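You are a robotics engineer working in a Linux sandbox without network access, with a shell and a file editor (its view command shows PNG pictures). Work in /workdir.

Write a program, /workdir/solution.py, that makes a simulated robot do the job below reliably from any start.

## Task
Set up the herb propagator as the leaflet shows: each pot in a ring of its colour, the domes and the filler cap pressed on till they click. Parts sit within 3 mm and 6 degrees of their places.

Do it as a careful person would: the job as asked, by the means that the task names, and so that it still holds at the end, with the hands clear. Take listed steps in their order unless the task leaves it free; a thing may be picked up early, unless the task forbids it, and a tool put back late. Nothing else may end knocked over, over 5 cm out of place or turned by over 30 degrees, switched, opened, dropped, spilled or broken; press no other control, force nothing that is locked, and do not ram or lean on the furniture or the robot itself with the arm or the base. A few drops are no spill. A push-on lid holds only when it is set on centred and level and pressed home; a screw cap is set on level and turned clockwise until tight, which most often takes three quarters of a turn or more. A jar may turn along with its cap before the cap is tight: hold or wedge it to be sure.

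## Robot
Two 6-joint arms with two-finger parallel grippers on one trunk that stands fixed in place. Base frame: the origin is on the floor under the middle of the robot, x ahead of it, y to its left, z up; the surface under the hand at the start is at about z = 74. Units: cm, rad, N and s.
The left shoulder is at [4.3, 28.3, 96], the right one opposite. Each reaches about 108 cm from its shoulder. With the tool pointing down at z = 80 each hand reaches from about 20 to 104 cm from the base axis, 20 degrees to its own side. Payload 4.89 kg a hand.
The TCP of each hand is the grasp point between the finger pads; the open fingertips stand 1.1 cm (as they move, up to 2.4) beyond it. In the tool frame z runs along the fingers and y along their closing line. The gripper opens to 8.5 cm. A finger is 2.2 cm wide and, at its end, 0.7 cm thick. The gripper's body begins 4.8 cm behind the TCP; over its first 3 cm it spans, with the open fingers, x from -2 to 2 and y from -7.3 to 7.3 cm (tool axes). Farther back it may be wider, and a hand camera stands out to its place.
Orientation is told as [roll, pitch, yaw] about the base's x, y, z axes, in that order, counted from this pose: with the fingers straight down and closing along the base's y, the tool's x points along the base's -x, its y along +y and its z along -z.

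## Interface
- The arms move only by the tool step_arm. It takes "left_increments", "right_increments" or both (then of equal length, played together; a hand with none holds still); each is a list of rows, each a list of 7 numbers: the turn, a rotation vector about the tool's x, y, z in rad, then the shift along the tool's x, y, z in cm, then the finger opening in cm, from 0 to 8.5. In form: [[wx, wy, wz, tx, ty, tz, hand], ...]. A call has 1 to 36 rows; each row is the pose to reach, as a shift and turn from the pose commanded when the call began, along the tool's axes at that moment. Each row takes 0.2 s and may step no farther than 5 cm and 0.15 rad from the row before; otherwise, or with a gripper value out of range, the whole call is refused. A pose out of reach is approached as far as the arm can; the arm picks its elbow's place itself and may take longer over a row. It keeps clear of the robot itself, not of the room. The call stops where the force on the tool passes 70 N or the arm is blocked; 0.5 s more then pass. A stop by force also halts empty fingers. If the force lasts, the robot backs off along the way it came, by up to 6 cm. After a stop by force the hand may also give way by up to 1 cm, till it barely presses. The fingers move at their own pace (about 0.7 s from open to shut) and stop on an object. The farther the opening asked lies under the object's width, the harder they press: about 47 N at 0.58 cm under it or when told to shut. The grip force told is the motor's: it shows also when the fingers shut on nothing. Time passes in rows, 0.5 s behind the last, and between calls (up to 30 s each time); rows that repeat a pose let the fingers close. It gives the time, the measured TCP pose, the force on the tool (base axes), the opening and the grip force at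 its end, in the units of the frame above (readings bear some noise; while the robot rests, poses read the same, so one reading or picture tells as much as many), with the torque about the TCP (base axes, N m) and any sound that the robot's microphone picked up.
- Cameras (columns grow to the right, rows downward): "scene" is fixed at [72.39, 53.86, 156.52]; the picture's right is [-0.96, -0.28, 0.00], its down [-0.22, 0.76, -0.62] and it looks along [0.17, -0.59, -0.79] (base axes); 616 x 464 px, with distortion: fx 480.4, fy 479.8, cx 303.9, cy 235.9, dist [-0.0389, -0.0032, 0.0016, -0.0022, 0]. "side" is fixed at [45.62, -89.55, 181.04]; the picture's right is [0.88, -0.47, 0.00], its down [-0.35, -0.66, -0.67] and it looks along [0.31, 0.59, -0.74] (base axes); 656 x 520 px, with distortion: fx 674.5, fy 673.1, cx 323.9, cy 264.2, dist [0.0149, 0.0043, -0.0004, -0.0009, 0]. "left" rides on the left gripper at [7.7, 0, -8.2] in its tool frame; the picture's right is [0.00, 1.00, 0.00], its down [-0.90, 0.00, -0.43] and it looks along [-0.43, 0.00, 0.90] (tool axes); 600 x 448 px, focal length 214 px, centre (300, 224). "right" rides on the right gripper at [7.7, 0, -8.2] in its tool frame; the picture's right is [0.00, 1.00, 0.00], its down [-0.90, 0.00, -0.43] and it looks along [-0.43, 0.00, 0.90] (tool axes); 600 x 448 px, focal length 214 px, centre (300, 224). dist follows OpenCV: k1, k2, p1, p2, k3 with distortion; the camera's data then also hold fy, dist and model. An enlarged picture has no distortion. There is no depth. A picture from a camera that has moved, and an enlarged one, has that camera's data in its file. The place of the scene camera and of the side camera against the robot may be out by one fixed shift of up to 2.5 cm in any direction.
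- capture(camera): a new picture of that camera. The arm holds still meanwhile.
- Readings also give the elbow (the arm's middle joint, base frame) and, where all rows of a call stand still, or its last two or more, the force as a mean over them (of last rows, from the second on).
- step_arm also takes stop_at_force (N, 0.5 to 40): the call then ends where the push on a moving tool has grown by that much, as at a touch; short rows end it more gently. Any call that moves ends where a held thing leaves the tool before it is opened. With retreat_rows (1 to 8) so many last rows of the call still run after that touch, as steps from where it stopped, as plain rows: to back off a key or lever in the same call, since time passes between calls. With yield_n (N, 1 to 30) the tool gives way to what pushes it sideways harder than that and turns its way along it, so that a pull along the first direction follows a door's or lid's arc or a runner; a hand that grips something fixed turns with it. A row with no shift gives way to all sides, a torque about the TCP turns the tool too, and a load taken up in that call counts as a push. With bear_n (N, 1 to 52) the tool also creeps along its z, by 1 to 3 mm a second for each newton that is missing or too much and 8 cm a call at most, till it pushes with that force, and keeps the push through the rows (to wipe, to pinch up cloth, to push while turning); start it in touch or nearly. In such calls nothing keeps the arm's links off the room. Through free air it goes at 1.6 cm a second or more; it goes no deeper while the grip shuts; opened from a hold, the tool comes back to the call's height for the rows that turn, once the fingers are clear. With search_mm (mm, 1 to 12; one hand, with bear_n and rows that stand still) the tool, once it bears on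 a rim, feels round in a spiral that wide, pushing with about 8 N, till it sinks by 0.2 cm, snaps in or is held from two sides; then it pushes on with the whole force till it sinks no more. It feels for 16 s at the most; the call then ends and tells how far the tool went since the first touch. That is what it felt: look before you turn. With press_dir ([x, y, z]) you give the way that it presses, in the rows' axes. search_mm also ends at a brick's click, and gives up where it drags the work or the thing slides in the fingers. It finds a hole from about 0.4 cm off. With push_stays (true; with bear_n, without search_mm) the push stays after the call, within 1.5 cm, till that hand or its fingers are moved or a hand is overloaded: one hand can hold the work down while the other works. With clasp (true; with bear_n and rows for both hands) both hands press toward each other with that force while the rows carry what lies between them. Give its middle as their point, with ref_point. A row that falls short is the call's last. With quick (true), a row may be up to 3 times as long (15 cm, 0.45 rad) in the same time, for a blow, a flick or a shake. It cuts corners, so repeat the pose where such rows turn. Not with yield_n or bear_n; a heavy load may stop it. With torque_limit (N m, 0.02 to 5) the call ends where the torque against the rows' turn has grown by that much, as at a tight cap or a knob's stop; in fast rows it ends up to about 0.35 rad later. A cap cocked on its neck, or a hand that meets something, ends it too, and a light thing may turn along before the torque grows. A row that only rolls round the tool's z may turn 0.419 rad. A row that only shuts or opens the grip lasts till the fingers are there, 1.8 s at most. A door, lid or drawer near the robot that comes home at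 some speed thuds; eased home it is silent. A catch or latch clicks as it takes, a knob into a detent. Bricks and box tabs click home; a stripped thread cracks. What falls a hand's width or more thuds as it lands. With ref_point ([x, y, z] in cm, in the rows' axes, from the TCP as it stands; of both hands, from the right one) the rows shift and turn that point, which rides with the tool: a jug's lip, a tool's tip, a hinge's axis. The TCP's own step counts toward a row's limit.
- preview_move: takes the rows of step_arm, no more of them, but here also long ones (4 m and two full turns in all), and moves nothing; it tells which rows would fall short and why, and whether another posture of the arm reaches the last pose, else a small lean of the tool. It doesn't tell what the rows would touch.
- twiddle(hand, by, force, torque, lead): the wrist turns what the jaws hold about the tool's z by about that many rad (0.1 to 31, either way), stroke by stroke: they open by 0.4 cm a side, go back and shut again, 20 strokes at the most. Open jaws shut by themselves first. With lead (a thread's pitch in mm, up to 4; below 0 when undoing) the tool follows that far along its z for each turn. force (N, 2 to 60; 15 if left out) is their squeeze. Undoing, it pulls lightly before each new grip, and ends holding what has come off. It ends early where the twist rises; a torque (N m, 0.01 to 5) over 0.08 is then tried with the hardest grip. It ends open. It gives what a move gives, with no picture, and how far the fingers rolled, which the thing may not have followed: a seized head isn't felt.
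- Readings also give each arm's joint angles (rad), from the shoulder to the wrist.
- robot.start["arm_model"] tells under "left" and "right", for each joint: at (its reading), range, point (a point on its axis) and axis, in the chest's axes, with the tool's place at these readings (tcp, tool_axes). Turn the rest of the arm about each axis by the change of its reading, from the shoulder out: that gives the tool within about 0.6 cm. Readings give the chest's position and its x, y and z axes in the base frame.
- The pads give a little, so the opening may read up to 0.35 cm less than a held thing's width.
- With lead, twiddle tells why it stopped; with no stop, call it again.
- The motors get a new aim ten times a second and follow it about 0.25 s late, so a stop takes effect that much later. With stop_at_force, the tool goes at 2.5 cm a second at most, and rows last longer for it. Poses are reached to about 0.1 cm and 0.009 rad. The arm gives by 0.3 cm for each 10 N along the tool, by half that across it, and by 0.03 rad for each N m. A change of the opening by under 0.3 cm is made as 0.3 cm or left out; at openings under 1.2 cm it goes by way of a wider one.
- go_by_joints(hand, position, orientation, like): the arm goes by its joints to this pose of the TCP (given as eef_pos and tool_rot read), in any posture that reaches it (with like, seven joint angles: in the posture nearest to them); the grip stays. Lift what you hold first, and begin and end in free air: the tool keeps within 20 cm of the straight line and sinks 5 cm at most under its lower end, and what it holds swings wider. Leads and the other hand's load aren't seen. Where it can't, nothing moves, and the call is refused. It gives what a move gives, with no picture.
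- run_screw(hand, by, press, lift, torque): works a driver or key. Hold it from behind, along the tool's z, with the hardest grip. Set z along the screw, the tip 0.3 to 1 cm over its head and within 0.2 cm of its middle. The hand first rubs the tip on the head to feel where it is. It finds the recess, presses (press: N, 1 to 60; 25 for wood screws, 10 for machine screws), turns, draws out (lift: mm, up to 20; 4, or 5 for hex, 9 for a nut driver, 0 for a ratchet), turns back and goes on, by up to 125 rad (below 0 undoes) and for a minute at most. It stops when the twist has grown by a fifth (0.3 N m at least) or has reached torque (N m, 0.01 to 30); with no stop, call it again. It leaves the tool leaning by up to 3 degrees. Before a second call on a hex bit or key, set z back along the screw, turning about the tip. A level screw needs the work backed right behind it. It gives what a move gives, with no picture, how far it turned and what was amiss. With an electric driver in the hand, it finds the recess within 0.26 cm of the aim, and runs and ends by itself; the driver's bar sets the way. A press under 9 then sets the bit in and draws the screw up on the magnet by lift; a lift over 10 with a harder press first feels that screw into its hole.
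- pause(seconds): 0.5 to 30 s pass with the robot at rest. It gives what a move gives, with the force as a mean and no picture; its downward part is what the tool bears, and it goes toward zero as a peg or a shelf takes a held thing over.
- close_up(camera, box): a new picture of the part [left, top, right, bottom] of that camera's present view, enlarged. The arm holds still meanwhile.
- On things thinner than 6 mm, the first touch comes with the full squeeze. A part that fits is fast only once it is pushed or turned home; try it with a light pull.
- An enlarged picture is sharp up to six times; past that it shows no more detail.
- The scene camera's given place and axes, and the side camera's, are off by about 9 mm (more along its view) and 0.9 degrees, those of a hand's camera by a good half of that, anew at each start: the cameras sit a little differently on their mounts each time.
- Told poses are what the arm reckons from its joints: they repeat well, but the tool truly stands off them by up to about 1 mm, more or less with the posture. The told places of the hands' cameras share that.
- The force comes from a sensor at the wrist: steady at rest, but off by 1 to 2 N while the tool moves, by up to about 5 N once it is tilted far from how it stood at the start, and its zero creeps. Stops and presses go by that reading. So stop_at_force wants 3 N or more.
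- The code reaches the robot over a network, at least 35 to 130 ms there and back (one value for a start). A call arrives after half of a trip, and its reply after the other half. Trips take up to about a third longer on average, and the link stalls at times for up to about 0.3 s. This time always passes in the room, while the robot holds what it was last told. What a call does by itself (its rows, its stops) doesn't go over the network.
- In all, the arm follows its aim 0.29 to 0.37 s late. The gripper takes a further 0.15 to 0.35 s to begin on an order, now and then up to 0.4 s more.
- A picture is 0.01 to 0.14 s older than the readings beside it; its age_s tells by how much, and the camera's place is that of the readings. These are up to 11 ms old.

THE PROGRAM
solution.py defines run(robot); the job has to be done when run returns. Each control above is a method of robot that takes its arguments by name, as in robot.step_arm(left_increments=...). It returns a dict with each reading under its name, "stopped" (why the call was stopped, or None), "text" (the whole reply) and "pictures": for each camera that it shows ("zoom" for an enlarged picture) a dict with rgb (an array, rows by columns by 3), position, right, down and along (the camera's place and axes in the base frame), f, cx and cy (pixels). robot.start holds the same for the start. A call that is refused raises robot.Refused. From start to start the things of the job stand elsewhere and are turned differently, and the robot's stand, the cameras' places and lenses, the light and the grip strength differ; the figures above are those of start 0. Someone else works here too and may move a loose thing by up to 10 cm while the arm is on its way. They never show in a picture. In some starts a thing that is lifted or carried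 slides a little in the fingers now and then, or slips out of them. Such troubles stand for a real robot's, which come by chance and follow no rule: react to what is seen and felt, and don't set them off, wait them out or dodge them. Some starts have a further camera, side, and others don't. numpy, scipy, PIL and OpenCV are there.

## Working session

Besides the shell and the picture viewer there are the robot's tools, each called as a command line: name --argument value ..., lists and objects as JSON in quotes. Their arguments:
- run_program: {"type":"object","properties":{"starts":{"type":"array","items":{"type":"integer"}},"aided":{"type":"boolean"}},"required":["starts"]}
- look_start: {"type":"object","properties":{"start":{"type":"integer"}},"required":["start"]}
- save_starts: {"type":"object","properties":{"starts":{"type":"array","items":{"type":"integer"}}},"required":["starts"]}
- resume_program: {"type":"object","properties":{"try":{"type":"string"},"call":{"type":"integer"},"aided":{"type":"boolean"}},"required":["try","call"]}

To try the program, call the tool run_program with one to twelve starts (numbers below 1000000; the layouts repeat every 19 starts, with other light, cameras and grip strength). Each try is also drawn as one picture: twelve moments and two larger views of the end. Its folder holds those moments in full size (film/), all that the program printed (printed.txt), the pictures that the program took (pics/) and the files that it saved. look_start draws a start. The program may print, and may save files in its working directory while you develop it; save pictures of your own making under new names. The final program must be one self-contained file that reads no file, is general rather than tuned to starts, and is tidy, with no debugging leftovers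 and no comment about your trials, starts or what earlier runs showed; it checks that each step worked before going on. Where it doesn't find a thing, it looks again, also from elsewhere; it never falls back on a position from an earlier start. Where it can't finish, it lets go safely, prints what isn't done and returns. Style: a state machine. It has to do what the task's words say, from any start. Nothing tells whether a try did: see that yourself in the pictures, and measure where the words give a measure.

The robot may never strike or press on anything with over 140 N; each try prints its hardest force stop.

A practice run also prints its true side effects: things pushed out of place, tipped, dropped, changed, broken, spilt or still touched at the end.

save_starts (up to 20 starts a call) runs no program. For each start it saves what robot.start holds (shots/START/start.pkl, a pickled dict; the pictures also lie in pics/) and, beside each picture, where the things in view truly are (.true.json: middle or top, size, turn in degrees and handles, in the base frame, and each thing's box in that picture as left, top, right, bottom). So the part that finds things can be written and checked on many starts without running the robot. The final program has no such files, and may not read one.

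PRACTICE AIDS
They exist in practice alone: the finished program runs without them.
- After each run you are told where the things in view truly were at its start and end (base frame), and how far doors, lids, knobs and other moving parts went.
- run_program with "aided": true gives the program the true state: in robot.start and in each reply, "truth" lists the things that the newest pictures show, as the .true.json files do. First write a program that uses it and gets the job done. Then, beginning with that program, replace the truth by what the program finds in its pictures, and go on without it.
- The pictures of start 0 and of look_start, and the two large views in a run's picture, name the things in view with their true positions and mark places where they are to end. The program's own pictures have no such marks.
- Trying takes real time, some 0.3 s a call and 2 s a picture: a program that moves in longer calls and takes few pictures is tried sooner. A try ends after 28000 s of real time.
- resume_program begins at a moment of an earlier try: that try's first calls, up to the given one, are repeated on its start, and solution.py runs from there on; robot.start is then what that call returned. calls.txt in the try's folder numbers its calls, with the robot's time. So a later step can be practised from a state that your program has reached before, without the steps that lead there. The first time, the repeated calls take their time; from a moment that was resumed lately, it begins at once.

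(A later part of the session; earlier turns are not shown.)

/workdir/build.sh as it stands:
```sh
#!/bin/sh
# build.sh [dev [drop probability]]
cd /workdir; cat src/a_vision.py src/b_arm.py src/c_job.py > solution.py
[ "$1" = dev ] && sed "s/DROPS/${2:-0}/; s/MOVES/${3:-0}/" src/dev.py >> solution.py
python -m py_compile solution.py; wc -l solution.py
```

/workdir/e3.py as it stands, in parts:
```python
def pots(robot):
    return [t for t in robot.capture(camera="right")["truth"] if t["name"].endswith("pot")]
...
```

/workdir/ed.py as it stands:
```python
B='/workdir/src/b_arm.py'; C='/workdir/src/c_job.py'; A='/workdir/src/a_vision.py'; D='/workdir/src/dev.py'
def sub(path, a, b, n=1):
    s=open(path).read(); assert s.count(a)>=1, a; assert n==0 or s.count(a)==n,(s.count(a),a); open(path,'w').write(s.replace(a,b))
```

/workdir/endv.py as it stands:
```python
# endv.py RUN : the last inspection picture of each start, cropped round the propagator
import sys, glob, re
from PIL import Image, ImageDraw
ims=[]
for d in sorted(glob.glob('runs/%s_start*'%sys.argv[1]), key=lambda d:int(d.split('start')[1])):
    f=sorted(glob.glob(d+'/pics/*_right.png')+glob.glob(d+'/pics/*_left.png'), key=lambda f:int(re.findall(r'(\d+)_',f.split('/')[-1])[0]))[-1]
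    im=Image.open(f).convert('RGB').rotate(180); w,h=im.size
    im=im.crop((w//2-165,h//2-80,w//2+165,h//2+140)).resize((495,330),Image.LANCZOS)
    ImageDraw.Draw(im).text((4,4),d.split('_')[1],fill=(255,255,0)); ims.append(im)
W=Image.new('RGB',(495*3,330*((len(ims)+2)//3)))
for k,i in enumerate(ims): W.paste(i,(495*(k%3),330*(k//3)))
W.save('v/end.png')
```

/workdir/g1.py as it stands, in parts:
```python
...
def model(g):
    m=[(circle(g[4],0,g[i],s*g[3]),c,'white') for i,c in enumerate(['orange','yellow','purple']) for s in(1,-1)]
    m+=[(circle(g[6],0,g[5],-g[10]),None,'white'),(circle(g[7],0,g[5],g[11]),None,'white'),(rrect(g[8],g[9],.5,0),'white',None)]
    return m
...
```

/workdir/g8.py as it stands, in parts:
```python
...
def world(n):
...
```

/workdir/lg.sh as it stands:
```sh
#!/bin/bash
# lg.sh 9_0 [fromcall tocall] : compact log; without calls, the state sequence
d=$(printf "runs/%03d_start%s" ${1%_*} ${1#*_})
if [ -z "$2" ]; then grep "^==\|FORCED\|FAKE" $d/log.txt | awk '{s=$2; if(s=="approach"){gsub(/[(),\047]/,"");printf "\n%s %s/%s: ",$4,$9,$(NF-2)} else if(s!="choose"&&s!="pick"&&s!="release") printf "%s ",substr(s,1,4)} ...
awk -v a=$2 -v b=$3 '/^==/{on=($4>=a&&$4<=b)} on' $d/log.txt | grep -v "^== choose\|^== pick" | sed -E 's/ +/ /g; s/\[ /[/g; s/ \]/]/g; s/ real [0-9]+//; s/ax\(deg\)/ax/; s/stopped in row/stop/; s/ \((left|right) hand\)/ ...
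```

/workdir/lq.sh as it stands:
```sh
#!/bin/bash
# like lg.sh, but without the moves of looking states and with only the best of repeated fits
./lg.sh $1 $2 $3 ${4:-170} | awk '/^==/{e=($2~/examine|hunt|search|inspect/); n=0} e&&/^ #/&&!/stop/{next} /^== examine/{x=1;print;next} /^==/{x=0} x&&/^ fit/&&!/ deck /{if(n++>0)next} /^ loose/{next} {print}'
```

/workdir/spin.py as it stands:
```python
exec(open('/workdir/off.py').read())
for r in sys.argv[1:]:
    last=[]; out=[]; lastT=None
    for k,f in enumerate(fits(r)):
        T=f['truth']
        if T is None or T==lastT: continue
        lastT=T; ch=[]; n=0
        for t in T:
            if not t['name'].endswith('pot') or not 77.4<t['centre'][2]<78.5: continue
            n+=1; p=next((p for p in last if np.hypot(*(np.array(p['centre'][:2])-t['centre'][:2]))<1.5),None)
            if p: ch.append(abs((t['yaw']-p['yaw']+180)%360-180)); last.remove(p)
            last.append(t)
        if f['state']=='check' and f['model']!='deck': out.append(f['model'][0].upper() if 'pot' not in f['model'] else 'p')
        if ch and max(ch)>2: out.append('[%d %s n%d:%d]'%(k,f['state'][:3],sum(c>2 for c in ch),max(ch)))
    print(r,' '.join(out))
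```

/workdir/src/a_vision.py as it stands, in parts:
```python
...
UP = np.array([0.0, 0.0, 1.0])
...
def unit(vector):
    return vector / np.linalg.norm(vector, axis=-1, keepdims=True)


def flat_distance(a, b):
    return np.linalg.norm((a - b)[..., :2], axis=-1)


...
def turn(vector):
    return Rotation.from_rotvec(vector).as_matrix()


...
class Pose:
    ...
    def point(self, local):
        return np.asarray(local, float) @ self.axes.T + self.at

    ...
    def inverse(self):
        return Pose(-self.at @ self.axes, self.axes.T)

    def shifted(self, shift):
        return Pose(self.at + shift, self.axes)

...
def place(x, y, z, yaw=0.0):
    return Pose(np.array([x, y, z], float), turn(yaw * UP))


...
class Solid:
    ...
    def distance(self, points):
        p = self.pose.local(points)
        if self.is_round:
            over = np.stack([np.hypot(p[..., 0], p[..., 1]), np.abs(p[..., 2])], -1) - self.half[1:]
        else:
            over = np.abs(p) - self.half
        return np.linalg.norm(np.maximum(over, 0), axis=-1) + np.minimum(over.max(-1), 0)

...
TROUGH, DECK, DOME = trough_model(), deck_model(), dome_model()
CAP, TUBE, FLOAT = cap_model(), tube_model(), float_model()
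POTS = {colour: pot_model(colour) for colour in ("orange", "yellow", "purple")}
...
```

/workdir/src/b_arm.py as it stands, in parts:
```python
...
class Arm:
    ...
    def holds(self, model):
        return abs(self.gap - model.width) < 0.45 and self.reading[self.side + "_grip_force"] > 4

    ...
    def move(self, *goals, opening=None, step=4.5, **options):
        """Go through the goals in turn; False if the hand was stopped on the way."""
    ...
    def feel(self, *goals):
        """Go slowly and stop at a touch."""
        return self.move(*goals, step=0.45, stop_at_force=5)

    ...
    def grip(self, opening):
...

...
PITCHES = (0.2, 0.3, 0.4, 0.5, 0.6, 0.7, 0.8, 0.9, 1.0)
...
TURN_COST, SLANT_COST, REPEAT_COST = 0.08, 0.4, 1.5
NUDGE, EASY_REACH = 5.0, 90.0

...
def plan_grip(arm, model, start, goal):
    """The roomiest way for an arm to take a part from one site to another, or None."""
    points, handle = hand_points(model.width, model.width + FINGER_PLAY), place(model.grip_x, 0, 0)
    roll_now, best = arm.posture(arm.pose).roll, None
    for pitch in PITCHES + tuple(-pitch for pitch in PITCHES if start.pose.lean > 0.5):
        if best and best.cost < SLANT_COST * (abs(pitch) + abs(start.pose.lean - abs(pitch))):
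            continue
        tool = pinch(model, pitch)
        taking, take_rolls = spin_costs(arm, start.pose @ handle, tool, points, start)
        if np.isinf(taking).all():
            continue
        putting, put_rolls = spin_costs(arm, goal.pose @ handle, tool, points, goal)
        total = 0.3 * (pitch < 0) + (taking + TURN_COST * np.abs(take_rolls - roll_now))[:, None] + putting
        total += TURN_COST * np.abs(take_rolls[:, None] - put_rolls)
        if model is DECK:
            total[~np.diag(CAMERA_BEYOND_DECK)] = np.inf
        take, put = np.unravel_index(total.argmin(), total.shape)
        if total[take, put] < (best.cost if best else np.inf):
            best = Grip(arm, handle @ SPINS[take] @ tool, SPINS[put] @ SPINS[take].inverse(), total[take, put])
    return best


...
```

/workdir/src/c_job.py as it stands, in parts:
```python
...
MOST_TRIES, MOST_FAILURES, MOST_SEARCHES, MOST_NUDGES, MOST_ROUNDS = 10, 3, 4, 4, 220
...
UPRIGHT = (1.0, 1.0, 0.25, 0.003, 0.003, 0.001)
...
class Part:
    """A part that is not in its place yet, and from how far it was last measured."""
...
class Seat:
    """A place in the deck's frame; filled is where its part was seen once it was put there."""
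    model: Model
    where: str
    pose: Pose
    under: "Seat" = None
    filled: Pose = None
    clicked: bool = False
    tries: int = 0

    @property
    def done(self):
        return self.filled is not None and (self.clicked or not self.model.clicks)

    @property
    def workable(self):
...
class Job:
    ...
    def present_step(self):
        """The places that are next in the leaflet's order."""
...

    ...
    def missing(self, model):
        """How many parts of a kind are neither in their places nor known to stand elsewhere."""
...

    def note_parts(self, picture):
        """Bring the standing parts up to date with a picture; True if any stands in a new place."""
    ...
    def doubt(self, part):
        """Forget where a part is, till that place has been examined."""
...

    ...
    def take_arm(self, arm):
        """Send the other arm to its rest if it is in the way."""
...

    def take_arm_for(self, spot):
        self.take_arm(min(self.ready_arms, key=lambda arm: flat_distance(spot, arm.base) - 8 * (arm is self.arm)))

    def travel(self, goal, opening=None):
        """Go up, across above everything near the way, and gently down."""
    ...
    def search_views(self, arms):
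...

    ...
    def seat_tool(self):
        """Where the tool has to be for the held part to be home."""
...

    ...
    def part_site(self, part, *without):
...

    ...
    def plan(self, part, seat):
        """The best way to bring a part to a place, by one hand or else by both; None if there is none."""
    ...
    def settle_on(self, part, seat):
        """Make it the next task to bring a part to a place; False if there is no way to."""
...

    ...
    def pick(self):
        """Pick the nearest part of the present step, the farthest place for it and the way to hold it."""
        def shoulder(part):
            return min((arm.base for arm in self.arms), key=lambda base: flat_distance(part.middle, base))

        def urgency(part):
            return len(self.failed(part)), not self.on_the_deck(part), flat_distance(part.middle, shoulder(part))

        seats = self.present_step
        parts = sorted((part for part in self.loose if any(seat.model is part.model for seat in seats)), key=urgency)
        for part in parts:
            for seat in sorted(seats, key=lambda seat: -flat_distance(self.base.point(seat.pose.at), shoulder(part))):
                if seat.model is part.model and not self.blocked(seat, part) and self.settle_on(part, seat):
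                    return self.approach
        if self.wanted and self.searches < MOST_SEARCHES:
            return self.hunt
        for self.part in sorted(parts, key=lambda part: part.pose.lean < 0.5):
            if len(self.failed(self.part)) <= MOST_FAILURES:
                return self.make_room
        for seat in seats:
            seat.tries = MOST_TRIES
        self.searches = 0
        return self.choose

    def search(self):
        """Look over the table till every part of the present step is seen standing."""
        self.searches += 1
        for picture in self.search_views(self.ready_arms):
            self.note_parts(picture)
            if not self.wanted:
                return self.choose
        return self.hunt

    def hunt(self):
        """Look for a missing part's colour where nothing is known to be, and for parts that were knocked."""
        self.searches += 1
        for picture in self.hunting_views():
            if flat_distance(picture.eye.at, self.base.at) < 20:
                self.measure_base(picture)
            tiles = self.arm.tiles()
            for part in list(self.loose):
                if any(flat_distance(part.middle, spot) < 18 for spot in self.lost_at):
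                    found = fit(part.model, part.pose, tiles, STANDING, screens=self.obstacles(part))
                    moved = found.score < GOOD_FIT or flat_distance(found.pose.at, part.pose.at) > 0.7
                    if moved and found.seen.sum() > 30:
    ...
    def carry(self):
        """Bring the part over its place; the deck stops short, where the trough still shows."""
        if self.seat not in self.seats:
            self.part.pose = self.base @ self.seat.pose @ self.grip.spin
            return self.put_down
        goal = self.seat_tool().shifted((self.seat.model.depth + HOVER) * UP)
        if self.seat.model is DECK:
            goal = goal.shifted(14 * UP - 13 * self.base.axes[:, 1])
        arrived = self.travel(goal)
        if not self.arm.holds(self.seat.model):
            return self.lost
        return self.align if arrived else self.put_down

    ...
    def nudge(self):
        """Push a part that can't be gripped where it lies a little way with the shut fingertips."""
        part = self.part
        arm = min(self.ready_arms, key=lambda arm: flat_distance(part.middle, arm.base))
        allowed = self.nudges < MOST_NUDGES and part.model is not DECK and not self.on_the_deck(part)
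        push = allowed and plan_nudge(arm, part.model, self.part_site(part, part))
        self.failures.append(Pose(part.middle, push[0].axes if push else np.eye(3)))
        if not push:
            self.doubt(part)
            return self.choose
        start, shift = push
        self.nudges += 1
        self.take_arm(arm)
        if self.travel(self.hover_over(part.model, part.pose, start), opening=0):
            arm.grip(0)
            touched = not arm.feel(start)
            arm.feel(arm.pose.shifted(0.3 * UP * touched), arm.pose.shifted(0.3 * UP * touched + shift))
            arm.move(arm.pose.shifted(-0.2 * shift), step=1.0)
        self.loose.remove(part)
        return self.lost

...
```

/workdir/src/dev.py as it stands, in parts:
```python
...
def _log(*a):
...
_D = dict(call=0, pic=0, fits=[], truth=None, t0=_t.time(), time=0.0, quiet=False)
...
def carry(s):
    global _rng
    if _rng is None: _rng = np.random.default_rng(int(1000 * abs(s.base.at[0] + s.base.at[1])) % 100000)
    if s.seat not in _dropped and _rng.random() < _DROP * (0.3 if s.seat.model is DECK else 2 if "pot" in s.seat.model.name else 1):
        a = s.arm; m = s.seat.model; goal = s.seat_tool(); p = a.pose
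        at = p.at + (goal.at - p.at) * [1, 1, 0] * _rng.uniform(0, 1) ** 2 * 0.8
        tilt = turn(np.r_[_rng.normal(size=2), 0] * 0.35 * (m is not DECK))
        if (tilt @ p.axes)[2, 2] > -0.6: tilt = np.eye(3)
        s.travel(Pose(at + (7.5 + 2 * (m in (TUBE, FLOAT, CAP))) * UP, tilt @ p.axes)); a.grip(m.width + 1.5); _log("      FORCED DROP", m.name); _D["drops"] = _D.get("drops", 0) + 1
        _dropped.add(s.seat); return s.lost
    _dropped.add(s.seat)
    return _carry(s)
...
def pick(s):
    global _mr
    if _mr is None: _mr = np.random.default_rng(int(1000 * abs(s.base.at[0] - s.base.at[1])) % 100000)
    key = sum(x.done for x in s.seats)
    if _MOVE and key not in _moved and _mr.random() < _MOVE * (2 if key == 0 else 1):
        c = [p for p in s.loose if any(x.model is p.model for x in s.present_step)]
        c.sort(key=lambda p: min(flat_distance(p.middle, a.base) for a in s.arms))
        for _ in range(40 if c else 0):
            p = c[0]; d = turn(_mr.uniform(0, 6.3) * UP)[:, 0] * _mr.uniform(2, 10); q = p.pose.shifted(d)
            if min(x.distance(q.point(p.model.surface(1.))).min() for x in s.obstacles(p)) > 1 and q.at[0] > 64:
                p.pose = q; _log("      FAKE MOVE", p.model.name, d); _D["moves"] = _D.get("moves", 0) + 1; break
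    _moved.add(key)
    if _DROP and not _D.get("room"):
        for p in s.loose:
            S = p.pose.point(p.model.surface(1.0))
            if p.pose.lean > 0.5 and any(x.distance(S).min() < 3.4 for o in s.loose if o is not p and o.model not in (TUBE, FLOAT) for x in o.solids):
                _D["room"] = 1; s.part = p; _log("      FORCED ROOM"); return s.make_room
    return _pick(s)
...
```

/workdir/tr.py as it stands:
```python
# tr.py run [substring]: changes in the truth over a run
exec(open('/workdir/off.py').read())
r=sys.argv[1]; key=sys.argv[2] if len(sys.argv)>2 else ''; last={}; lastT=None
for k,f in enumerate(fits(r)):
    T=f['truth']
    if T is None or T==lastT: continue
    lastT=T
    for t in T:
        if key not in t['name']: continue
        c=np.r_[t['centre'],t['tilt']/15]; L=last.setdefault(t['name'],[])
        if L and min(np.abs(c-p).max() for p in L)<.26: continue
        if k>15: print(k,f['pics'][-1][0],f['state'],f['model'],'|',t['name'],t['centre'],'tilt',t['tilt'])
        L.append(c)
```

View /workdir/runs/030_start90210/film/11_614s.png

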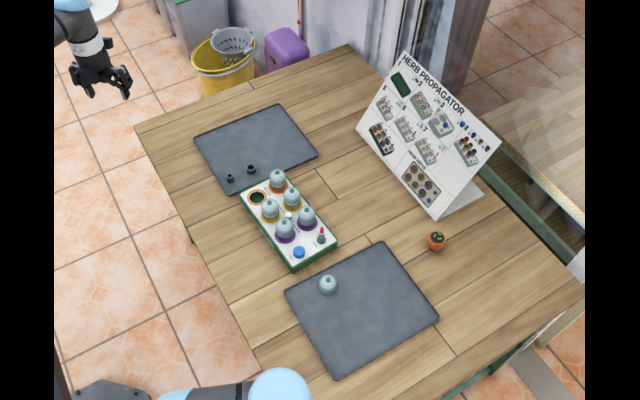

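```bash
cd /workdir; cat > /tmp/p.py <<'EOF'
from ed import *
sub(B, "NUDGE, EASY_REACH = 5.0, 90.0", "NUDGE, RAKE_STROKE = 5.0, 10.0\nEASY_REACH, FAR_OFF = 90.0, 102.0")
sub(B, "    for pitch in PITCHES + tuple(-pitch for pitch in PITCHES if start.pose.lean > 0.5):",
       "    for pitch in PITCHES + tuple(-pitch for pitch in PITCHES if max(start.pose.lean, goal.pose.lean) > 0.5):")
open(B,'a').write('''

def rake_poses(arm, model, site):
    """The float's poses, most crosswise first, from which a stroke along its x draws a part nearer."""
    surface, middle = site.pose.point(model.surface(1.0)), model.middle(site.pose)
    inward = unit((arm.base - middle) * [1, 1, 0])
    for angle in np.outer((0.6, 0.8, 0.95, 1.1, 1.2, 1.3), (1, -1)).ravel():
        way, along = turn(angle * UP) @ inward, turn((angle - np.sign(angle) * np.pi / 2) * UP) @ inward
        path = surface + np.linspace(0.2, 1, 5)[:, None, None] * RAKE_STROKE * way
        if all(solid.distance(path).min() > 0 for solid in site.obstacles):
            behind, axis = ((middle - surface) @ way).max() + 0.9, unit(along + 0.3 * UP)
            foot = np.r_[(middle - behind * way - 1.3 * along)[:2], site.floor + 0.7]
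            yield Pose(foot, np.column_stack([way, np.cross(axis, way), axis]))
''')
sub(C, '''    """A place in the deck's frame; filled is where its part was seen once it was put there."""
''', '''    """A place in the deck's frame; filled is where its part was seen once it was put there.

    With rakes, the part is only held there, to draw that one nearer.
    """
''')
sub(C, '''    under: "Seat" = None
''', '''    under: "Seat" = None
    rakes: Part = None
''')
sub(C, '''        if self.seat not in self.seats:
            self.part.pose = self.base @ self.seat.pose @ self.grip.spin
''', '''        if self.seat.rakes:
            return self.rake
        if self.seat not in self.seats:
            self.part.pose = self.base @ self.seat.pose @ self.grip.spin
''')
sub(C, '''                    return self.approach
        return self.nudge

''', '''                    return self.approach
        return self.fetch_rake

    def fetch_rake(self):
        """Have the float taken as a rake for a part that lies too far off."""
        far, arm = self.part, self.nearest_arm(self.part.middle)
        if self.nudges >= MOST_NUDGES or flat_distance(far.middle, arm.base) < FAR_OFF or far.model is DECK:
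            return self.nudge
        views = self.search_views(self.ready_arms)
        while self.missing(FLOAT) > 0 and (picture := next(views, None)):
            self.note_parts(picture)
        for rod in (part for part in self.loose if part.model is FLOAT and part.slack is UPRIGHT):
            for pose in rake_poses(arm, far.model, self.part_site(far, far)):
                if self.settle_on(rod, Seat(FLOAT, "as a rake", self.base.inverse() @ pose, rakes=far)):
                    return self.approach
        return self.nudge

    def rake(self):
        """Draw the far part nearer with the side of the float."""
        arm, far, start = self.arm, self.seat.rakes, self.seat_tool()
        stroke = RAKE_STROKE * (self.base @ self.seat.pose).axes[:, 0]
        self.nudges += 1
        if self.travel(start.shifted(6 * UP)) and arm.feel(start):
            arm.feel(start.shifted(stroke))
            far.pose = far.pose.shifted(0.8 * (arm.pose.at - start.at))
            arm.move(arm.pose.shifted(-0.15 * stroke), step=1.0)
        self.doubt(far)
        self.dead_ends, self.searches = [], 0
        return self.put_down if arm.holds(FLOAT) else self.lost

''')
sub(C, '''        part = self.part
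        arm = min(self.ready_arms, key=lambda arm: flat_distance(part.middle, arm.base))
''', '''        part, arm = self.part, self.nearest_arm(self.part.middle)
''')
sub(C, '''    def take_arm_for(self, spot):
        self.take_arm(min(self.ready_arms, key=lambda arm: flat_distance(spot, arm.base) - 8 * (arm is self.arm)))
''', '''    def nearest_arm(self, spot, head_start=0.0):
        return min(self.ready_arms, key=lambda arm: flat_distance(spot, arm.base) - head_start * (arm is self.arm))

    def take_arm_for(self, spot):
        self.take_arm(self.nearest_arm(spot, 8.0))
''')
EOF
PYTHONPATH=. python /tmp/p.py; ./build.sh dev 0 0; sed -n 1,30p g8.py | cut -c1-220
cat > h9.py <<'EOF'
# h9.py N : offline rake planning for a standing pot at growing distances
exec(open('g8.py').read().split("if __name__")[0])
for n in map(int,sys.argv[1:]):
  for y in (-5,-20,-45):
    o=''
    for R in (109,110.8,112,113,114):
        j=world(n); j.arms[1].camera.calibrated=True; t=time.time(); j.seats[0].filled=j.seats[0].pose
        j.loose=[p for p in j.loose if p.model in (DOME,TUBE,FLOAT)]
        b=j.arms[1].base; j.part=Part(POTS['orange'],place(b[0]+np.sqrt(R*R-(y-b[1])**2),y,74)); j.loose.append(j.part); far=j.part
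        s=j.fetch_rake().__name__
        if s=='approach':
            P=j.base@j.seat.pose; inw=unit((b-far.middle)*[1,1,0]); a=np.arctan2(np.cross(inw,P.axes[:,0])[2],inw@P.axes[:,0])
            T=P@j.grip.spin@j.grip.tool
            o+=' | R%.0f a%.2f c%.1f p%.1f sl%.0f %.0fs'%(R,a,j.grip.cost,np.arcsin(-j.grip.tool.axes[2,0]),180-np.degrees(T.lean),time.time()-t)
        else: o+=' | R%.0f none %.0fs'%(R,time.time()-t)
    print(n,y,[p.pose.at[:2].round() for p in j.loose if p.model is FLOAT],o,flush=True)
EOF
timeout 550 python h9.py 17 4
```

```text
1988 solution.py
exec(open('src/a_vision.py').read()+open('src/b_arm.py').read()+open('src/c_job.py').read())
import pickle,glob,json,time,sys
np.set_printoptions(precision=2,suppress=True,linewidth=190)
class Rb: pass
def tool_angles(axes): return Rotation.from_matrix(axes @ TOOL_DOWN).as_euler("xyz")
def world(n):
    r=Rb(); r.start=pickle.load(open(f'shots/{n}/start.pkl','rb')); j=Job(r); T={}
    for f in glob.glob(f'shots/{n}/pics/*.true.json'):
        for t in json.load(open(f))['things']: T[t['name'],tuple(t['centre'])]=t
    for t in T.values():
        nm=t['name']; x,y,_=t['centre']; z=t['foot_top_z'][0]; yaw=np.radians(t['yaw'])
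        if 'trough' in nm: j.base=place(x,y,z+3.8,yaw)
        elif 'deck' in nm: j.loose.append(Part(DECK,place(x,y,z+.4,yaw)))
        else: j.loose.append(Part(POTS[nm.split()[0]] if nm.endswith('pot') else DOME if 'dome' in nm else CAP if 'cap' in nm else TUBE if 'tube' in nm else FLOAT,place(x,y,z)))
    d=[p.pose.at for p in j.loose if p.model is DOME]
    if len(d)==5:
        d=np.array(d); d=d[np.lexsort((d[:,1],d[:,0]>d[:,0].mean()))]; j.loose.append(Part(DOME,Pose(d[2]+d[0]-d[3])))
    j.arms[0].camera.calibrated=True; j.searches=1
    return j
def room(j,arm,pose,model,obs):
    pts=pose.point(hand_points(model.width,model.width+FINGER_PLAY)); J=arm.posture(pose).joints
    return min([9]+[s.distance(pts).min() for s in obs]),min([9]+[s.distance(J).min()-WRIST_RADIUS for s in obs])
if __name__=='__main__':
  for n in map(int,sys.argv[1:]):
    j=world(n); print('==',n,j.base.at)
    while True:
        t=time.time(); j.rounds=0; s=j.choose(); s=(s() if s.__name__=='pick' else s).__name__
        if s=='calibrate_other': j.arms[1].camera.calibrated=True; continue
        if s!='approach': print(s); break
        g=j.grip; a=g.arm; pk=j.part.pose@g.tool; pt=j.base@j.seat.target@g.spin@g.tool; m=j.part.model
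17 -5 [array([76., 29.])]  | R109 a0.60 c1.4 p-0.6 sl42 1s | R111 a0.60 c1.7 p-0.4 sl51 1s | R112 a1.10 c1.9 p0.4 sl52 4s | R113 a-1.20 c1.9 p-0.5 sl47 6s | R114 none 7s
17 -20 [array([76., 29.])]  | R109 a0.95 c1.7 p-0.6 sl42 3s | R111 a1.10 c1.7 p-0.6 sl42 4s | R112 a-1.10 c1.9 p-0.5 sl47 5s | R113 a-1.20 c1.9 p-0.5 sl47 6s | R114 none 7s
17 -45 [array([76., 29.])]  | R109 a0.95 c1.7 p-0.6 sl42 3s | R111 a1.10 c1.7 p-0.6 sl42 4s | R112 a-1.10 c1.9 p-0.5 sl47 5s | R113 a-1.20 c1.9 p-0.5 sl47 6s | R114 none 7s
4 -5 [array([76.,  9.])]  | R109 a0.60 c1.3 p-0.4 sl51 1s | R111 a0.60 c2.0 p0.3 sl56 1s | R112 a1.10 c1.9 p0.5 sl47 4s | R113 a1.20 c1.8 p0.4 sl52 6s | R114 a1.30 c1.8 p0.4 sl52 7s
4 -20 [array([76.,  9.])]  | R109 a0.95 c1.6 p-0.6 sl42 3s | R111 a1.10 c1.6 p-0.6 sl42 4s | R112 a-1.10 c1.5 p-0.4 sl52 5s | R113 a1.20 c2.8 p-0.4 sl52 6s | R114 a1.30 c1.6 p-0.4 sl52 7s
4 -45 [array([76.,  9.])]  | R109 a0.95 c1.5 p-0.5 sl47 3s | R111 a1.10 c1.5 p-0.5 sl47 5s | R112 a-1.10 c1.5 p-0.4 sl52 5s | R113 a1.20 c2.0 p-0.4 sl52 6s | R114 a1.30 c1.9 p-0.4 sl52 7s
```

```bash
cd /workdir; cat > /tmp/p.py <<'EOF'
from ed import *
sub(D, '''    if s.seat not in _dropped and _rng.random() < _DROP * (0.3 if s.seat.model is DECK else 2 if "pot" in s.seat.model.name else 1):''',
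'''    far = _DROP == -1 and not _D.get("drops") and "pot" in s.seat.model.name and flat_distance(s.part.middle, s.arm.base) > 104
    if far or s.seat in s.seats and s.seat not in _dropped and _rng.random() < _DROP * (0.3 if s.seat.model is DECK else 2 if "pot" in s.seat.model.name else 1):''')
sub(D, '''_rng.uniform(0, 1) ** 2 * 0.8''', '''_rng.uniform(0, 1) ** 2 * (0.2 if far else 0.8)''')
sub(D, '''    if _DROP and not _D.get("room"):''', '''    pots = [p for p in s.loose if "pot" in p.model.name]
    if _DROP == -2 and not _D.get("raked") and len(pots) == 1 == len(s.present_step) and s.present_step[0].model is pots[0].model and flat_distance(pots[0].middle, s.arms[1].base) > 103 and s.plan(pots[0], s.present_step[0]):
        global rake_poses
        _rp, k = rake_poses, int(_mr.integers(3, 10)); rake_poses = lambda *a: list(_rp(*a))[k:]
        _D["raked"] = 1; s.part = pots[0]; _log("      FORCED RAKE", k); r = s.fetch_rake(); rake_poses = _rp; return r
    if _DROP > 0 and not _D.get("room"):''')
EOF
PYTHONPATH=. python /tmp/p.py; ./build.sh dev -2 0
```

```text
1994 solution.py
```

run_program --starts '[90210,72,66,61]' --aided true

```text
start 90210: the program ran to its end; ended at 683 s after 401 calls; force stops 0; side effects: none; picture: runs/031_start90210/film.png
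truly, at the start (base frame, cm): propagator trough middle [83.2, 7.1, 76.1], turned -87.0 degrees; gauge tube middle [83.0, 29.3, 78.2], turned -90.0 degrees; red-tipped float middle [76.0, 29.3, 79.3], turned -90.0 degrees; pot deck middle [88.5, 42.5, 75.8], turned 0.0 degrees; orange basil pot middle [96.2, -25.7, 77.1], turned -135.0 degrees; orange basil pot middle [108.1, -18.8, 76.7], turned -96.0 degrees; yellow parsley pot middle [111.3, -38.0, 76.7], turned -43.0 degrees; yellow parsley pot middle [110.3, -26.9, 76.7], turned -156.0 degrees; purple chive pot middle [93.7, -33.5, 77.1], turned -38.0 degrees; purple chive pot middle [90.4, -15.9, 77.1], turned -91.0 degrees; clear dome middle [82.8, -15.7, 76.8], turned -91.0 degrees; clear dome middle [82.6, -24.3, 76.8], turned -91.0 degrees; blue filler cap middle [90.0, 29.3, 75.6], turned -90.0 degrees; clear dome middle [82.5, -32.9, 76.8], turned -91.0 degrees; clear dome middle [75.2, -15.6, 76.8], turned -91.0 degrees; clear dome middle [75.0, -24.2, 76.8], turned -91.0 degrees
truly, at the end (base frame, cm): propagator trough middle [83.9, 6.8, 76.1], turned -87.0 degrees; gauge tube middle [88.2, -4.9, 78.4], turned -112.0 degrees; red-tipped float middle [88.2, -4.8, 79.3], turned -113.0 degrees; pot deck middle [83.9, 6.7, 78.8], turned -87.0 degrees; orange basil pot middle [87.0, 17.3, 77.5], turned -33.0 degrees; orange basil pot middle [79.7, 16.8, 77.5], turned -74.0 degrees; yellow parsley pot middle [87.3, 9.7, 77.5], turned 21.0 degrees; yellow parsley pot middle [80.2, 9.3, 77.5], turned -99.0 degrees; purple chive pot middle [87.7, 2.1, 77.5], turned 127.0 degrees; purple chive pot middle [80.6, 1.7, 77.5], turned -69.0 degrees; clear dome middle [80.6, 1.7, 82.0], turned -64.0 degrees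; clear dome middle [80.2, 9.3, 82.0], turned -65.0 degrees; blue filler cap middle [80.9, -5.3, 78.2], turned 133.0 degrees; clear dome middle [87.7, 2.1, 82.0], turned -44.0 degrees; clear dome middle [79.7, 16.8, 82.0], turned -69.0 degrees; clear dome middle [87.3, 9.7, 82.0], turned -57.0 degrees
The propagator is set up.
approach:17 grasp:17 carry:17 align:16 insert:16 check:15 press:7 check_others:7 search:1 rake:1 put_down:1 examine:2 inspect:1 drops 0 moves 0 sim 683 real 908 calls 401

start 72: the program ran to its end; ended at 1000 s after 674 calls; force stops 0; side effects: none; picture: runs/031_start72/film.png
truly, at the start (base frame, cm): propagator trough middle [85.0, 2.0, 76.1], turned -90.0 degrees; gauge tube middle [83.0, 24.3, 78.2], turned -90.0 degrees; red-tipped float middle [76.0, 24.3, 79.3], turned -90.0 degrees; pot deck middle [88.5, 37.5, 75.8], turned 0.0 degrees; orange basil pot middle [95.3, -27.6, 77.1], turned 145.0 degrees; orange basil pot middle [110.2, -27.5, 76.7], turned -62.0 degrees; yellow parsley pot middle [91.3, -37.1, 77.1], turned -90.0 degrees; yellow parsley pot middle [98.9, -19.9, 77.1], turned -90.0 degrees; purple chive pot middle [112.0, -42.0, 76.7], turned 103.0 degrees; purple chive pot middle [91.3, -19.9, 77.1], turned -90.0 degrees; clear dome middle [83.7, -19.9, 76.8], turned -90.0 degrees; clear dome middle [83.7, -28.5, 76.8], turned -90.0 degrees; blue filler cap middle [90.0, 24.3, 75.6], turned -90.0 degrees; clear dome middle [83.7, -37.1, 76.8], turned -90.0 degrees; clear dome middle [76.1, -19.9, 76.8], turned -90.0 degrees; clear dome middle [76.1, -28.5, 76.8], turned -90.0 degrees
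truly, at the end (base frame, cm): propagator trough middle [85.7, 2.0, 76.1], turned -90.0 degrees; gauge tube middle [89.3, -9.8, 78.4], turned -110.0 degrees; red-tipped float middle [89.3, -9.8, 79.3], turned -115.0 degrees; pot deck middle [85.7, 1.9, 78.8], turned -90.0 degrees; orange basil pot middle [89.3, 12.4, 77.5], turned 122.0 degrees; orange basil pot middle [82.0, 12.3, 77.5], turned 6.0 degrees; yellow parsley pot middle [89.3, 4.8, 77.5], turned -33.0 degrees; yellow parsley pot middle [82.1, 4.7, 77.5], turned -170.0 degrees; purple chive pot middle [82.0, -2.8, 77.5], turned -107.0 degrees; purple chive pot middle [89.3, -2.9, 77.5], turned -80.0 degrees; clear dome middle [82.1, 4.7, 82.0], turned -68.0 degrees; clear dome middle [89.3, -2.9, 82.0], turned -44.0 degrees; blue filler cap middle [82.1, -9.9, 78.2], turned 144.0 degrees; clear dome middle [82.0, 12.3, 82.0], turned 8.0 degrees; clear dome middle [89.3, 4.8, 82.0], turned -70.0 degrees; clear dome middle [89.3, 12.4, 82.0], turned -74.0 degrees
Not done: dome on the pot in the front purple ring
approach:17 grasp:17 carry:17 align:16 insert:16 check:15 press:6 check_others:6 search:2 rake:1 put_down:1 examine:5 inspect:2 make_room:1 fetch_rake:1 nudge:1 hunt:3 drops 0 moves 0 sim 1000 real 1258 calls 674

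start 66: the program ran to its end; ended at 796 s after 469 calls; force stops 0; side effects: none; picture: runs/031_start66/film.png
truly, at the start (base frame, cm): propagator trough middle [85.0, -3.0, 76.1], turned -90.0 degrees; gauge tube middle [83.0, 19.3, 78.2], turned -90.0 degrees; red-tipped float middle [76.0, 19.3, 79.3], turned -90.0 degrees; pot deck middle [88.5, 32.5, 75.8], turned 0.0 degrees; orange basil pot middle [112.1, -26.0, 76.7], turned 16.0 degrees; orange basil pot middle [93.7, -32.9, 77.1], turned -121.0 degrees; yellow parsley pot middle [84.5, -51.1, 76.7], turned -146.0 degrees; yellow parsley pot middle [97.8, -24.2, 77.1], turned -90.0 degrees; purple chive pot middle [102.4, -49.4, 76.7], turned 104.0 degrees; purple chive pot middle [90.2, -24.2, 77.1], turned -90.0 degrees; clear dome middle [82.6, -24.2, 76.8], turned -90.0 degrees; clear dome middle [82.6, -32.8, 76.8], turned -90.0 degrees; blue filler cap middle [90.0, 19.3, 75.6], turned -90.0 degrees; clear dome middle [82.6, -41.4, 76.8], turned -90.0 degrees; clear dome middle [75.0, -24.2, 76.8], turned -90.0 degrees; clear dome middle [75.0, -32.8, 76.8], turned -90.0 degrees
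truly, at the end (base frame, cm): propagator trough middle [85.1, -2.9, 76.1], turned -90.0 degrees; gauge tube middle [88.8, -14.6, 78.4], turned -110.0 degrees; red-tipped float middle [88.8, -14.5, 79.3], turned -115.0 degrees; pot deck middle [85.2, -2.8, 78.8], turned -90.0 degrees; orange basil pot middle [88.7, 7.6, 77.5], turned -39.0 degrees; orange basil pot middle [81.6, 7.6, 77.5], turned -35.0 degrees; yellow parsley pot middle [88.8, -0.1, 77.5], turned -63.0 degrees; yellow parsley pot middle [81.6, -0.1, 77.5], turned 11.0 degrees; purple chive pot middle [81.7, -7.6, 77.5], turned 130.0 degrees; purple chive pot middle [88.7, -7.6, 77.5], turned -75.0 degrees; clear dome middle [81.7, -7.6, 82.0], turned 25.0 degrees; clear dome middle [88.7, -7.6, 82.0], turned -32.0 degrees; blue filler cap middle [81.6, -14.7, 78.2], turned 148.0 degrees; clear dome middle [81.6, -0.1, 82.0], turned 93.0 degrees; clear dome middle [88.8, -0.1, 82.0], turned -70.0 degrees; clear dome middle [88.7, 7.6, 82.0], turned -62.0 degrees
The propagator is set up.
approach:21 grasp:21 carry:21 lost:3 hunt:3 examine:6 align:16 insert:16 check:15 press:7 check_others:7 search:1 make_room:2 put_down:2 inspect:1 drops 0 moves 0 sim 796 real 1044 calls 469

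start 61: the program ran to its end; ended at 653 s after 387 calls; force stops 0; side effects: none; picture: runs/031_start61/film.png
truly, at the start (base frame, cm): propagator trough middle [84.8, -13.1, 76.1], turned -87.0 degrees; gauge tube middle [83.0, 9.3, 78.2], turned -90.0 degrees; red-tipped float middle [76.0, 9.3, 79.3], turned -90.0 degrees; pot deck middle [88.5, 22.5, 75.8], turned 0.0 degrees; orange basil pot middle [100.2, -38.7, 77.1], turned 169.0 degrees; orange basil pot middle [110.9, -48.0, 76.7], turned 57.0 degrees; yellow parsley pot middle [91.3, -52.1, 77.1], turned -90.0 degrees; yellow parsley pot middle [111.0, -39.2, 76.7], turned -174.0 degrees; purple chive pot middle [84.9, -59.5, 76.7], turned -104.0 degrees; purple chive pot middle [90.9, -44.5, 77.1], turned -140.0 degrees; clear dome middle [83.7, -34.9, 76.8], turned -90.0 degrees; clear dome middle [83.7, -43.5, 76.8], turned -90.0 degrees; blue filler cap middle [90.0, 9.3, 75.6], turned -90.0 degrees; clear dome middle [83.7, -52.1, 76.8], turned -90.0 degrees; clear dome middle [76.1, -34.9, 76.8], turned -90.0 degrees; clear dome middle [76.1, -43.5, 76.8], turned -90.0 degrees
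truly, at the end (base frame, cm): propagator trough middle [84.8, -13.1, 76.1], turned -87.0 degrees; gauge tube middle [89.2, -24.8, 78.4], turned -112.0 degrees; red-tipped float middle [89.2, -24.9, 79.3], turned -116.0 degrees; pot deck middle [84.9, -13.2, 78.8], turned -87.0 degrees; orange basil pot middle [88.0, -2.6, 77.5], turned -167.0 degrees; orange basil pot middle [80.8, -3.0, 77.5], turned 85.0 degrees; yellow parsley pot middle [88.4, -10.2, 77.5], turned -147.0 degrees; yellow parsley pot middle [81.1, -10.6, 77.5], turned -175.0 degrees; purple chive pot middle [88.8, -17.7, 77.5], turned -40.0 degrees; purple chive pot middle [81.7, -18.2, 77.5], turned 138.0 degrees; clear dome middle [81.1, -10.6, 82.0], turned -31.0 degrees; clear dome middle [80.8, -3.0, 82.0], turned -73.0 degrees; blue filler cap middle [82.0, -25.2, 78.2], turned 163.0 degrees; clear dome middle [81.7, -18.2, 82.0], turned -154.0 degrees; clear dome middle [88.4, -10.2, 82.0], turned 140.0 degrees; clear dome middle [88.0, -2.6, 82.0], turned -59.0 degrees
The propagator is set up.
approach:17 grasp:17 carry:17 align:16 insert:16 check:15 press:7 check_others:7 search:1 rake:1 put_down:1 examine:2 inspect:1 drops 0 moves 0 sim 653 real 853 calls 387
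```

```bash
cd /workdir; mkdir -p bak/v31; cp src/*.py bak/v31/; ./lg.sh 31_72 | head -20; python spin.py 31_72 31_90210 2>&1 | cut -c1-200 | head -20
```

```text
find find 
19 deck/the: gras carr alig inse chec cali 
50 filler/in: gras carr alig inse chec pres chec sear 
155 orange/orange: gras carr alig inse chec RAKE 
172 float/a: gras carr rake put_ exam exam 
222 dome/orange: gras carr alig inse chec insp exam 
345 dome/yellow: gras carr alig inse chec pres chec make fetc nudg exam sear hunt exam hunt hunt 
649 float/gauge: gras carr alig inse chec insp fini 

31_72 [128 che n6:120]
31_90210 [153 che n5:35] [161 app n4:105]
```

```bash
cd /workdir; L=$(grep -n "^== rake" runs/031_start90210/log.txt | cut -d: -f1); sed -n "$((L)),$((L+40))p" runs/031_start90210/log.txt | grep -v "^== choose" | sed -E 's/ +/ /g' | cut -c1-150 | awk '/^== examine/{x=1;n=0;print;next} /^==/{x=0} x&&/fit/{if(n++>0)next} x&&/#/{next} {print}' | head -24
```

```text
== rake call 179 t 297 real 346 ('float', 'as a rake', 1)
 #180 298s r 5rows [75.55 28.07 94.38] [-0. 0.6 -1.92] F [2.4, 0.0, -0.2] gap 0.96 43.2 
 #181 303s r 20rows [104.88 -34.14 88.75] [ 0.21 -0.67 0.33] F [2.5, 0.0, 0.5] gap 0.96 42.4 
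 #182 305s r 5rows [104.63 -34.08 85.35] [ 0.22 -0.66 0.34] F [3.1, 0.4, 1.2] gap 0.96 42.7 
 #183 309s r 15rows [104.62 -34.21 79.34] [ 0.21 -0.67 0.33] F [2.8, 0.0, 0.7] gap 0.96 42.8 
 #184 314s r 24rows [ 99.77 -25.54 79.4 ] [ 0.21 -0.67 0.33] F [2.9, -0.3, 0.6] gap 0.96 42.8 
 #185 315s r 3rows [100.44 -26.86 79.4 ] [ 0.21 -0.67 0.33] F [3.0, 0.8, 0.9] gap 0.96 43.0 
== put_down call 185 t 315 real 369 ('float', 'as a rake', 1)
 #186 317s r 5rows [100.55 -26.89 88.65] [ 0.22 -0.66 0.33] F [2.7, -0.1, 0.2] gap 0.96 42.8 
 #187 322s r 20rows [75.55 28.13 94.35] [ 0. 0.6 -1.92] F [3.3, -0.5, 0.0] gap 0.96 42.2 
 #188 325s r 7rows [75.52 28.03 89. ] [-0.01 0.61 -1.93] F [3.2, 0.3, 1.1] gap 0.96 42.8 
 #189 328s r 11rows [75.57 28.03 84.95] [-0.01 0.6 -1.92] F [1.7, -0.1, 4.9] gap 0.96 42.6 
 #190 329s r 1rows [75.58 28.02 84.95] [-0.01 0.6 -1.92] F [2.3, 0.0, 0.6] gap 2.28 0.0 
 #191 330s r 3rows [75.53 28.04 88.67] [-0.01 0.6 -1.92] F [2.8, -0.4, 0.0] gap 2.28 0.2 
== examine call 191 t 330 real 388 ('float', 'as a rake', 1)
 clues [('yellow pot', [106.4, -20.0, 77.6]), ('float', [76.0, 29.3, 79.3])]
 fit91 yellow pot p73 s0.94 [106.29 -18.91 74.09] d [-0.01 0.02 -0.02] ax(deg) [-0.3 0. ] [ 0 65 0 56 57]/[ 1 68 0 56 57] ERR [ 0.08 -0.01 0.09] tilt 
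== examine call 197 t 340 real 404 ('float', 'as a rake', 1)
 clues [('float', [76.0, 29.3, 79.3])]
 fit100 float p76 s0.87 [76. 29.17 74.32] d [ 0.03 -0.02 -0.01] ax(deg) [ 0.2 -0.2] [144 125]/[144 159] ERR [-0.08 -0.04 -0.13] tilt 0 
```

```bash
cd /workdir; grep -c "FORCED RAKE" runs/031_start{90210,72,61}/log.txt; ./lq.sh 31_72 222 262 150 | grep -v "s0\.[0-2]" | head -42; python tr.py 31_72 dome | cut -c1-120 | head -14
```

```text
runs/031_start90210/log.txt:1
runs/031_start72/log.txt:1
runs/031_start61/log.txt:1
== approach call 222 t 401 ('dome', 'on the pot in the back orange ring', 0)
 grip right cost 1.40 pick [0 0.5 -2.97] put [0 0.5 -2.35] [76.05 -37.1 74.31] lean 0 
 #223 405s r 9rows [75.08 -37.3 85.53] [0 0.51 -2.96] F [-0.2, 2.1, 0.2] gap 6.17 0.0 
 #224 407s r 3rows [75.02 -37.22 84.43] [0 0.5 -2.97] F [0.0, 1.7, 0.3] gap 6.17 0.2 
 fit122 dome p84 s0.86 [76.04 -28.44 74.31] d [0.04 0.06 0.] ax [0. 0.] [48 5 0]/[48 16 0] ERR [-0.06 0.06 -0.09] tilt 0 
 fit123 dome p84 s0.89 [76.06 -37.08 74.31] d [0.06 -0.08 0.] ax [0 0] [48 0 0]/[48 0 0] ERR [-7.64 0.02 -0.09] tilt 0 
 fit124 dome p85 s0.89 [76.08 -37.08 74.5] d [0.02 0.01 0.18] ax [0 0] [48 0 0]/[48 0 0] ERR [-7.62 0.02 0.1] tilt 0 
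== grasp call 226 t 407 ('dome', 'on the pot in the back orange ring', 0)
 #227 412s r 19rows [75.08 -37.31 77.58] [0. 0.49 -2.97] F [0.0, 1.8, 0.3] gap 6.17 0.0 
 fit125 dome p86 s0.89 [76.09 -37.07 74.49] d [0.01 0. -0.01] ax [0 0] [48 0 0]/[48 0 0] ERR [-7.61 0.03 0.09] tilt 0 
 #229 413s r 1rows [75.07 -37.31 77.59] [0. 0.49 -2.97] F [-0.1, 1.6, 0.7] gap 4.72 9.2 
== carry call 229 t 413 ('dome', 'on the pot in the back orange ring', 1)
 #230 415s r 5rows [75.04 -37.31 86.6] [0. 0.49 -2.97] F [-0.3, 1.5, -0.4] gap 4.72 9.1 
 #231 419s r 13rows [87.8 11.89 86.55] [0 0.49 -2.36] F [0.2, 1.8, 0.7] gap 4.85 13.1 
 #232 421s r 3rows [87.7 11.92 85.3] [0 0.49 -2.35] F [0.1, 1.8, 1.3] gap 4.85 13.1 
== align call 232 t 421 ('dome', 'on the pot in the back orange ring', 1)
 fit126 deck p87 s0.92 [85.01 2.18 77.81] d [0.05 0.03 0] ax [0. 0.] yaw -89.68 ERR [0.01 0.08 0.06] tilt 0 yaw -90.0 
 fit127 dome p88 s0.89 [88.38 12.72 82.2] d [0.03 0.02 0.] ax [0.2 -0.1] [48 0 0]/[48 0 0] ERR [4.68 32.62 7.8] tilt 0 
== insert call 234 t 421 ('dome', 'on the pot in the back orange ring', 1)
 #235 423s r 7rows [87.67 11.87 83.35] [0.01 0.49 -2.35] F [0.4, 2.0, 1.4] gap 4.85 13.8 
 #236 424s r 1rows [87.68 11.87 83.37] [0.01 0.49 -2.35] F [0.3, 1.8, 1.5] gap 6.2 0.1 
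 #237 426s r 4rows [87.67 11.86 89.51] [0.01 0.49 -2.35] F [0.4, 1.9, 0.7] gap 6.2 0.0 
== check call 237 t 426 ('dome', 'on the pot in the back orange ring', 1)
 fit128 deck p89 s0.78 [85.6 1.95 77.8] d [0.59 -0.23 -0.01] ax [0 0.] yaw -89.72 ERR [0. 0.05 0.05] tilt 0 yaw -90.0 
== inspect call 239 t 426 ('dome', 'on the pot in the back orange ring', 1)
 fit130 deck p91 s0.89 [85.56 1.98 77.78] d [-0.04 0.03 -0.03] ax [0. -0.1] yaw -89.80 ERR [-0.04 0.08 0.03] tilt 0 yaw -90.0 
 fit131 filler cap p92 s0.92 [82.02 -9.87 76.97] d [0.01 -0.06 -0.03] ax [0. -0.1] [85 0 0 0]/[86 0 0 0] ERR [0.02 0.03 -0.03] tilt 0 
 fit132 orange pot p92 s0.57 [89.11 12.39 74.88] d [0.04 -0.06 -0.01] ax [0 -0.1] [0 14 5 30 29]/[0 47 13 41 42] ERR [-0.09 0.09 0.08] tilt 0 
 fit133 orange pot p92 s0.71 [81.94 12.36 74.87] d [0.02 -0.03 0.] ax [-0.1 -0.1] [0 17 5 44 34]/[0 32 11 44 52] ERR [-0.06 0.05 0.07] tilt 0 
 fit134 yellow pot p92 s0.67 [89.19 4.87 74.81] d [0.06 0.1 -0.04] ax [0. 0] [0 7 5 22 62]/[0 62 5 22 74] ERR [-0.11 0.07 0.01] tilt 0 
 fit135 yellow pot p92 s0.76 [81.97 4.75 74.85] d [0.13 -0.06 -0.02] ax [0.2 -0.1] [0 14 0 40 48]/[0 45 0 40 56] ERR [-0.12 0.04 0.05] tilt 0 
 fit136 purple pot p92 s0.63 [89.21 -2.79 74.93] d [0.1 -0.04 0.07] ax [0.2 -0.2] [0 19 0 43 28]/[0 51 0 43 53] ERR [-0.08 0.1 0.13] tilt 0 
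 fit137 purple pot p92 s0.57 [81.93 -2.81 74.93] d [0.01 -0.02 0.05] ax [0.2 0.1] [0 27 0 39 27]/[0 73 0 39 57] ERR [-0.06 -0.01 0.13] tilt 0 
== examine call 243 t 430 ('dome', 'on the pot in the back orange ring', 1)
 clues [('dome', [88.4, 12.6, 82.7])]
 fit138 deck p96 s0.90 [85.52 1.98 77.73] d [-0.04 0 -0.08] ax [0.1 -0.1] yaw -90.17 ERR [-0.08 0.08 -0.02] tilt 0 yaw -90.0 
 fit139 dome p95 s0.93 [86.34 9.36 82.02] d [0. 0.01 -0.03] ax [-30.6 -12.3] [0 0 206]/[0 0 216] ERR [1.36 28.74 3.25] tilt 0 
== approach call 251 t 442 ('dome', 'on the pot in the back orange ring', 1)
 grip right cost 1.42 pick [0. 0.5 -2.71] put [0 0.5 -2.45] [76.04 -28.44 74.31] lean 0 
 #252 457s l 12rows [53.91 47.96 105.03] [0. 0. -2.2] F [0.1, 0.0, -0.2] gap 8.51 0.1 
 #253 460s r 9rows [75.02 -28.76 84.5] [0 0.5 -2.7] F [-0.4, 1.5, 0.9] gap 6.11 0.1 
 fit147 dome p97 s0.84 [83.65 -19.83 74.31] d [0.15 0.17 0.] ax [0. 0.] [48 3 0]/[48 23 0] ERR [-0.05 0.07 -0.09] tilt 0 
151 p100 align deck | clear dome [89.2, 12.3, 84.4] tilt 0
153 p102 check deck | clear dome [89.2, 12.3, 82.1] tilt 0
165 p108 align deck | clear dome [89.1, 4.7, 84.6] tilt 0
167 p110 check deck | clear dome [89.3, 4.8, 82.1] tilt 0
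179 p116 align deck | clear dome [81.9, 12.4, 84.6] tilt 0
181 p118 check deck | clear dome [82.1, 12.3, 82.1] tilt 0
193 p124 align deck | clear dome [89.2, -2.8, 84.6] tilt 0
195 p126 check deck | clear dome [89.3, -2.9, 82.1] tilt 0
207 p132 align deck | clear dome [81.9, 4.8, 84.4] tilt 0
209 p134 check deck | clear dome [82.1, 4.6, 82.1] tilt 0
```

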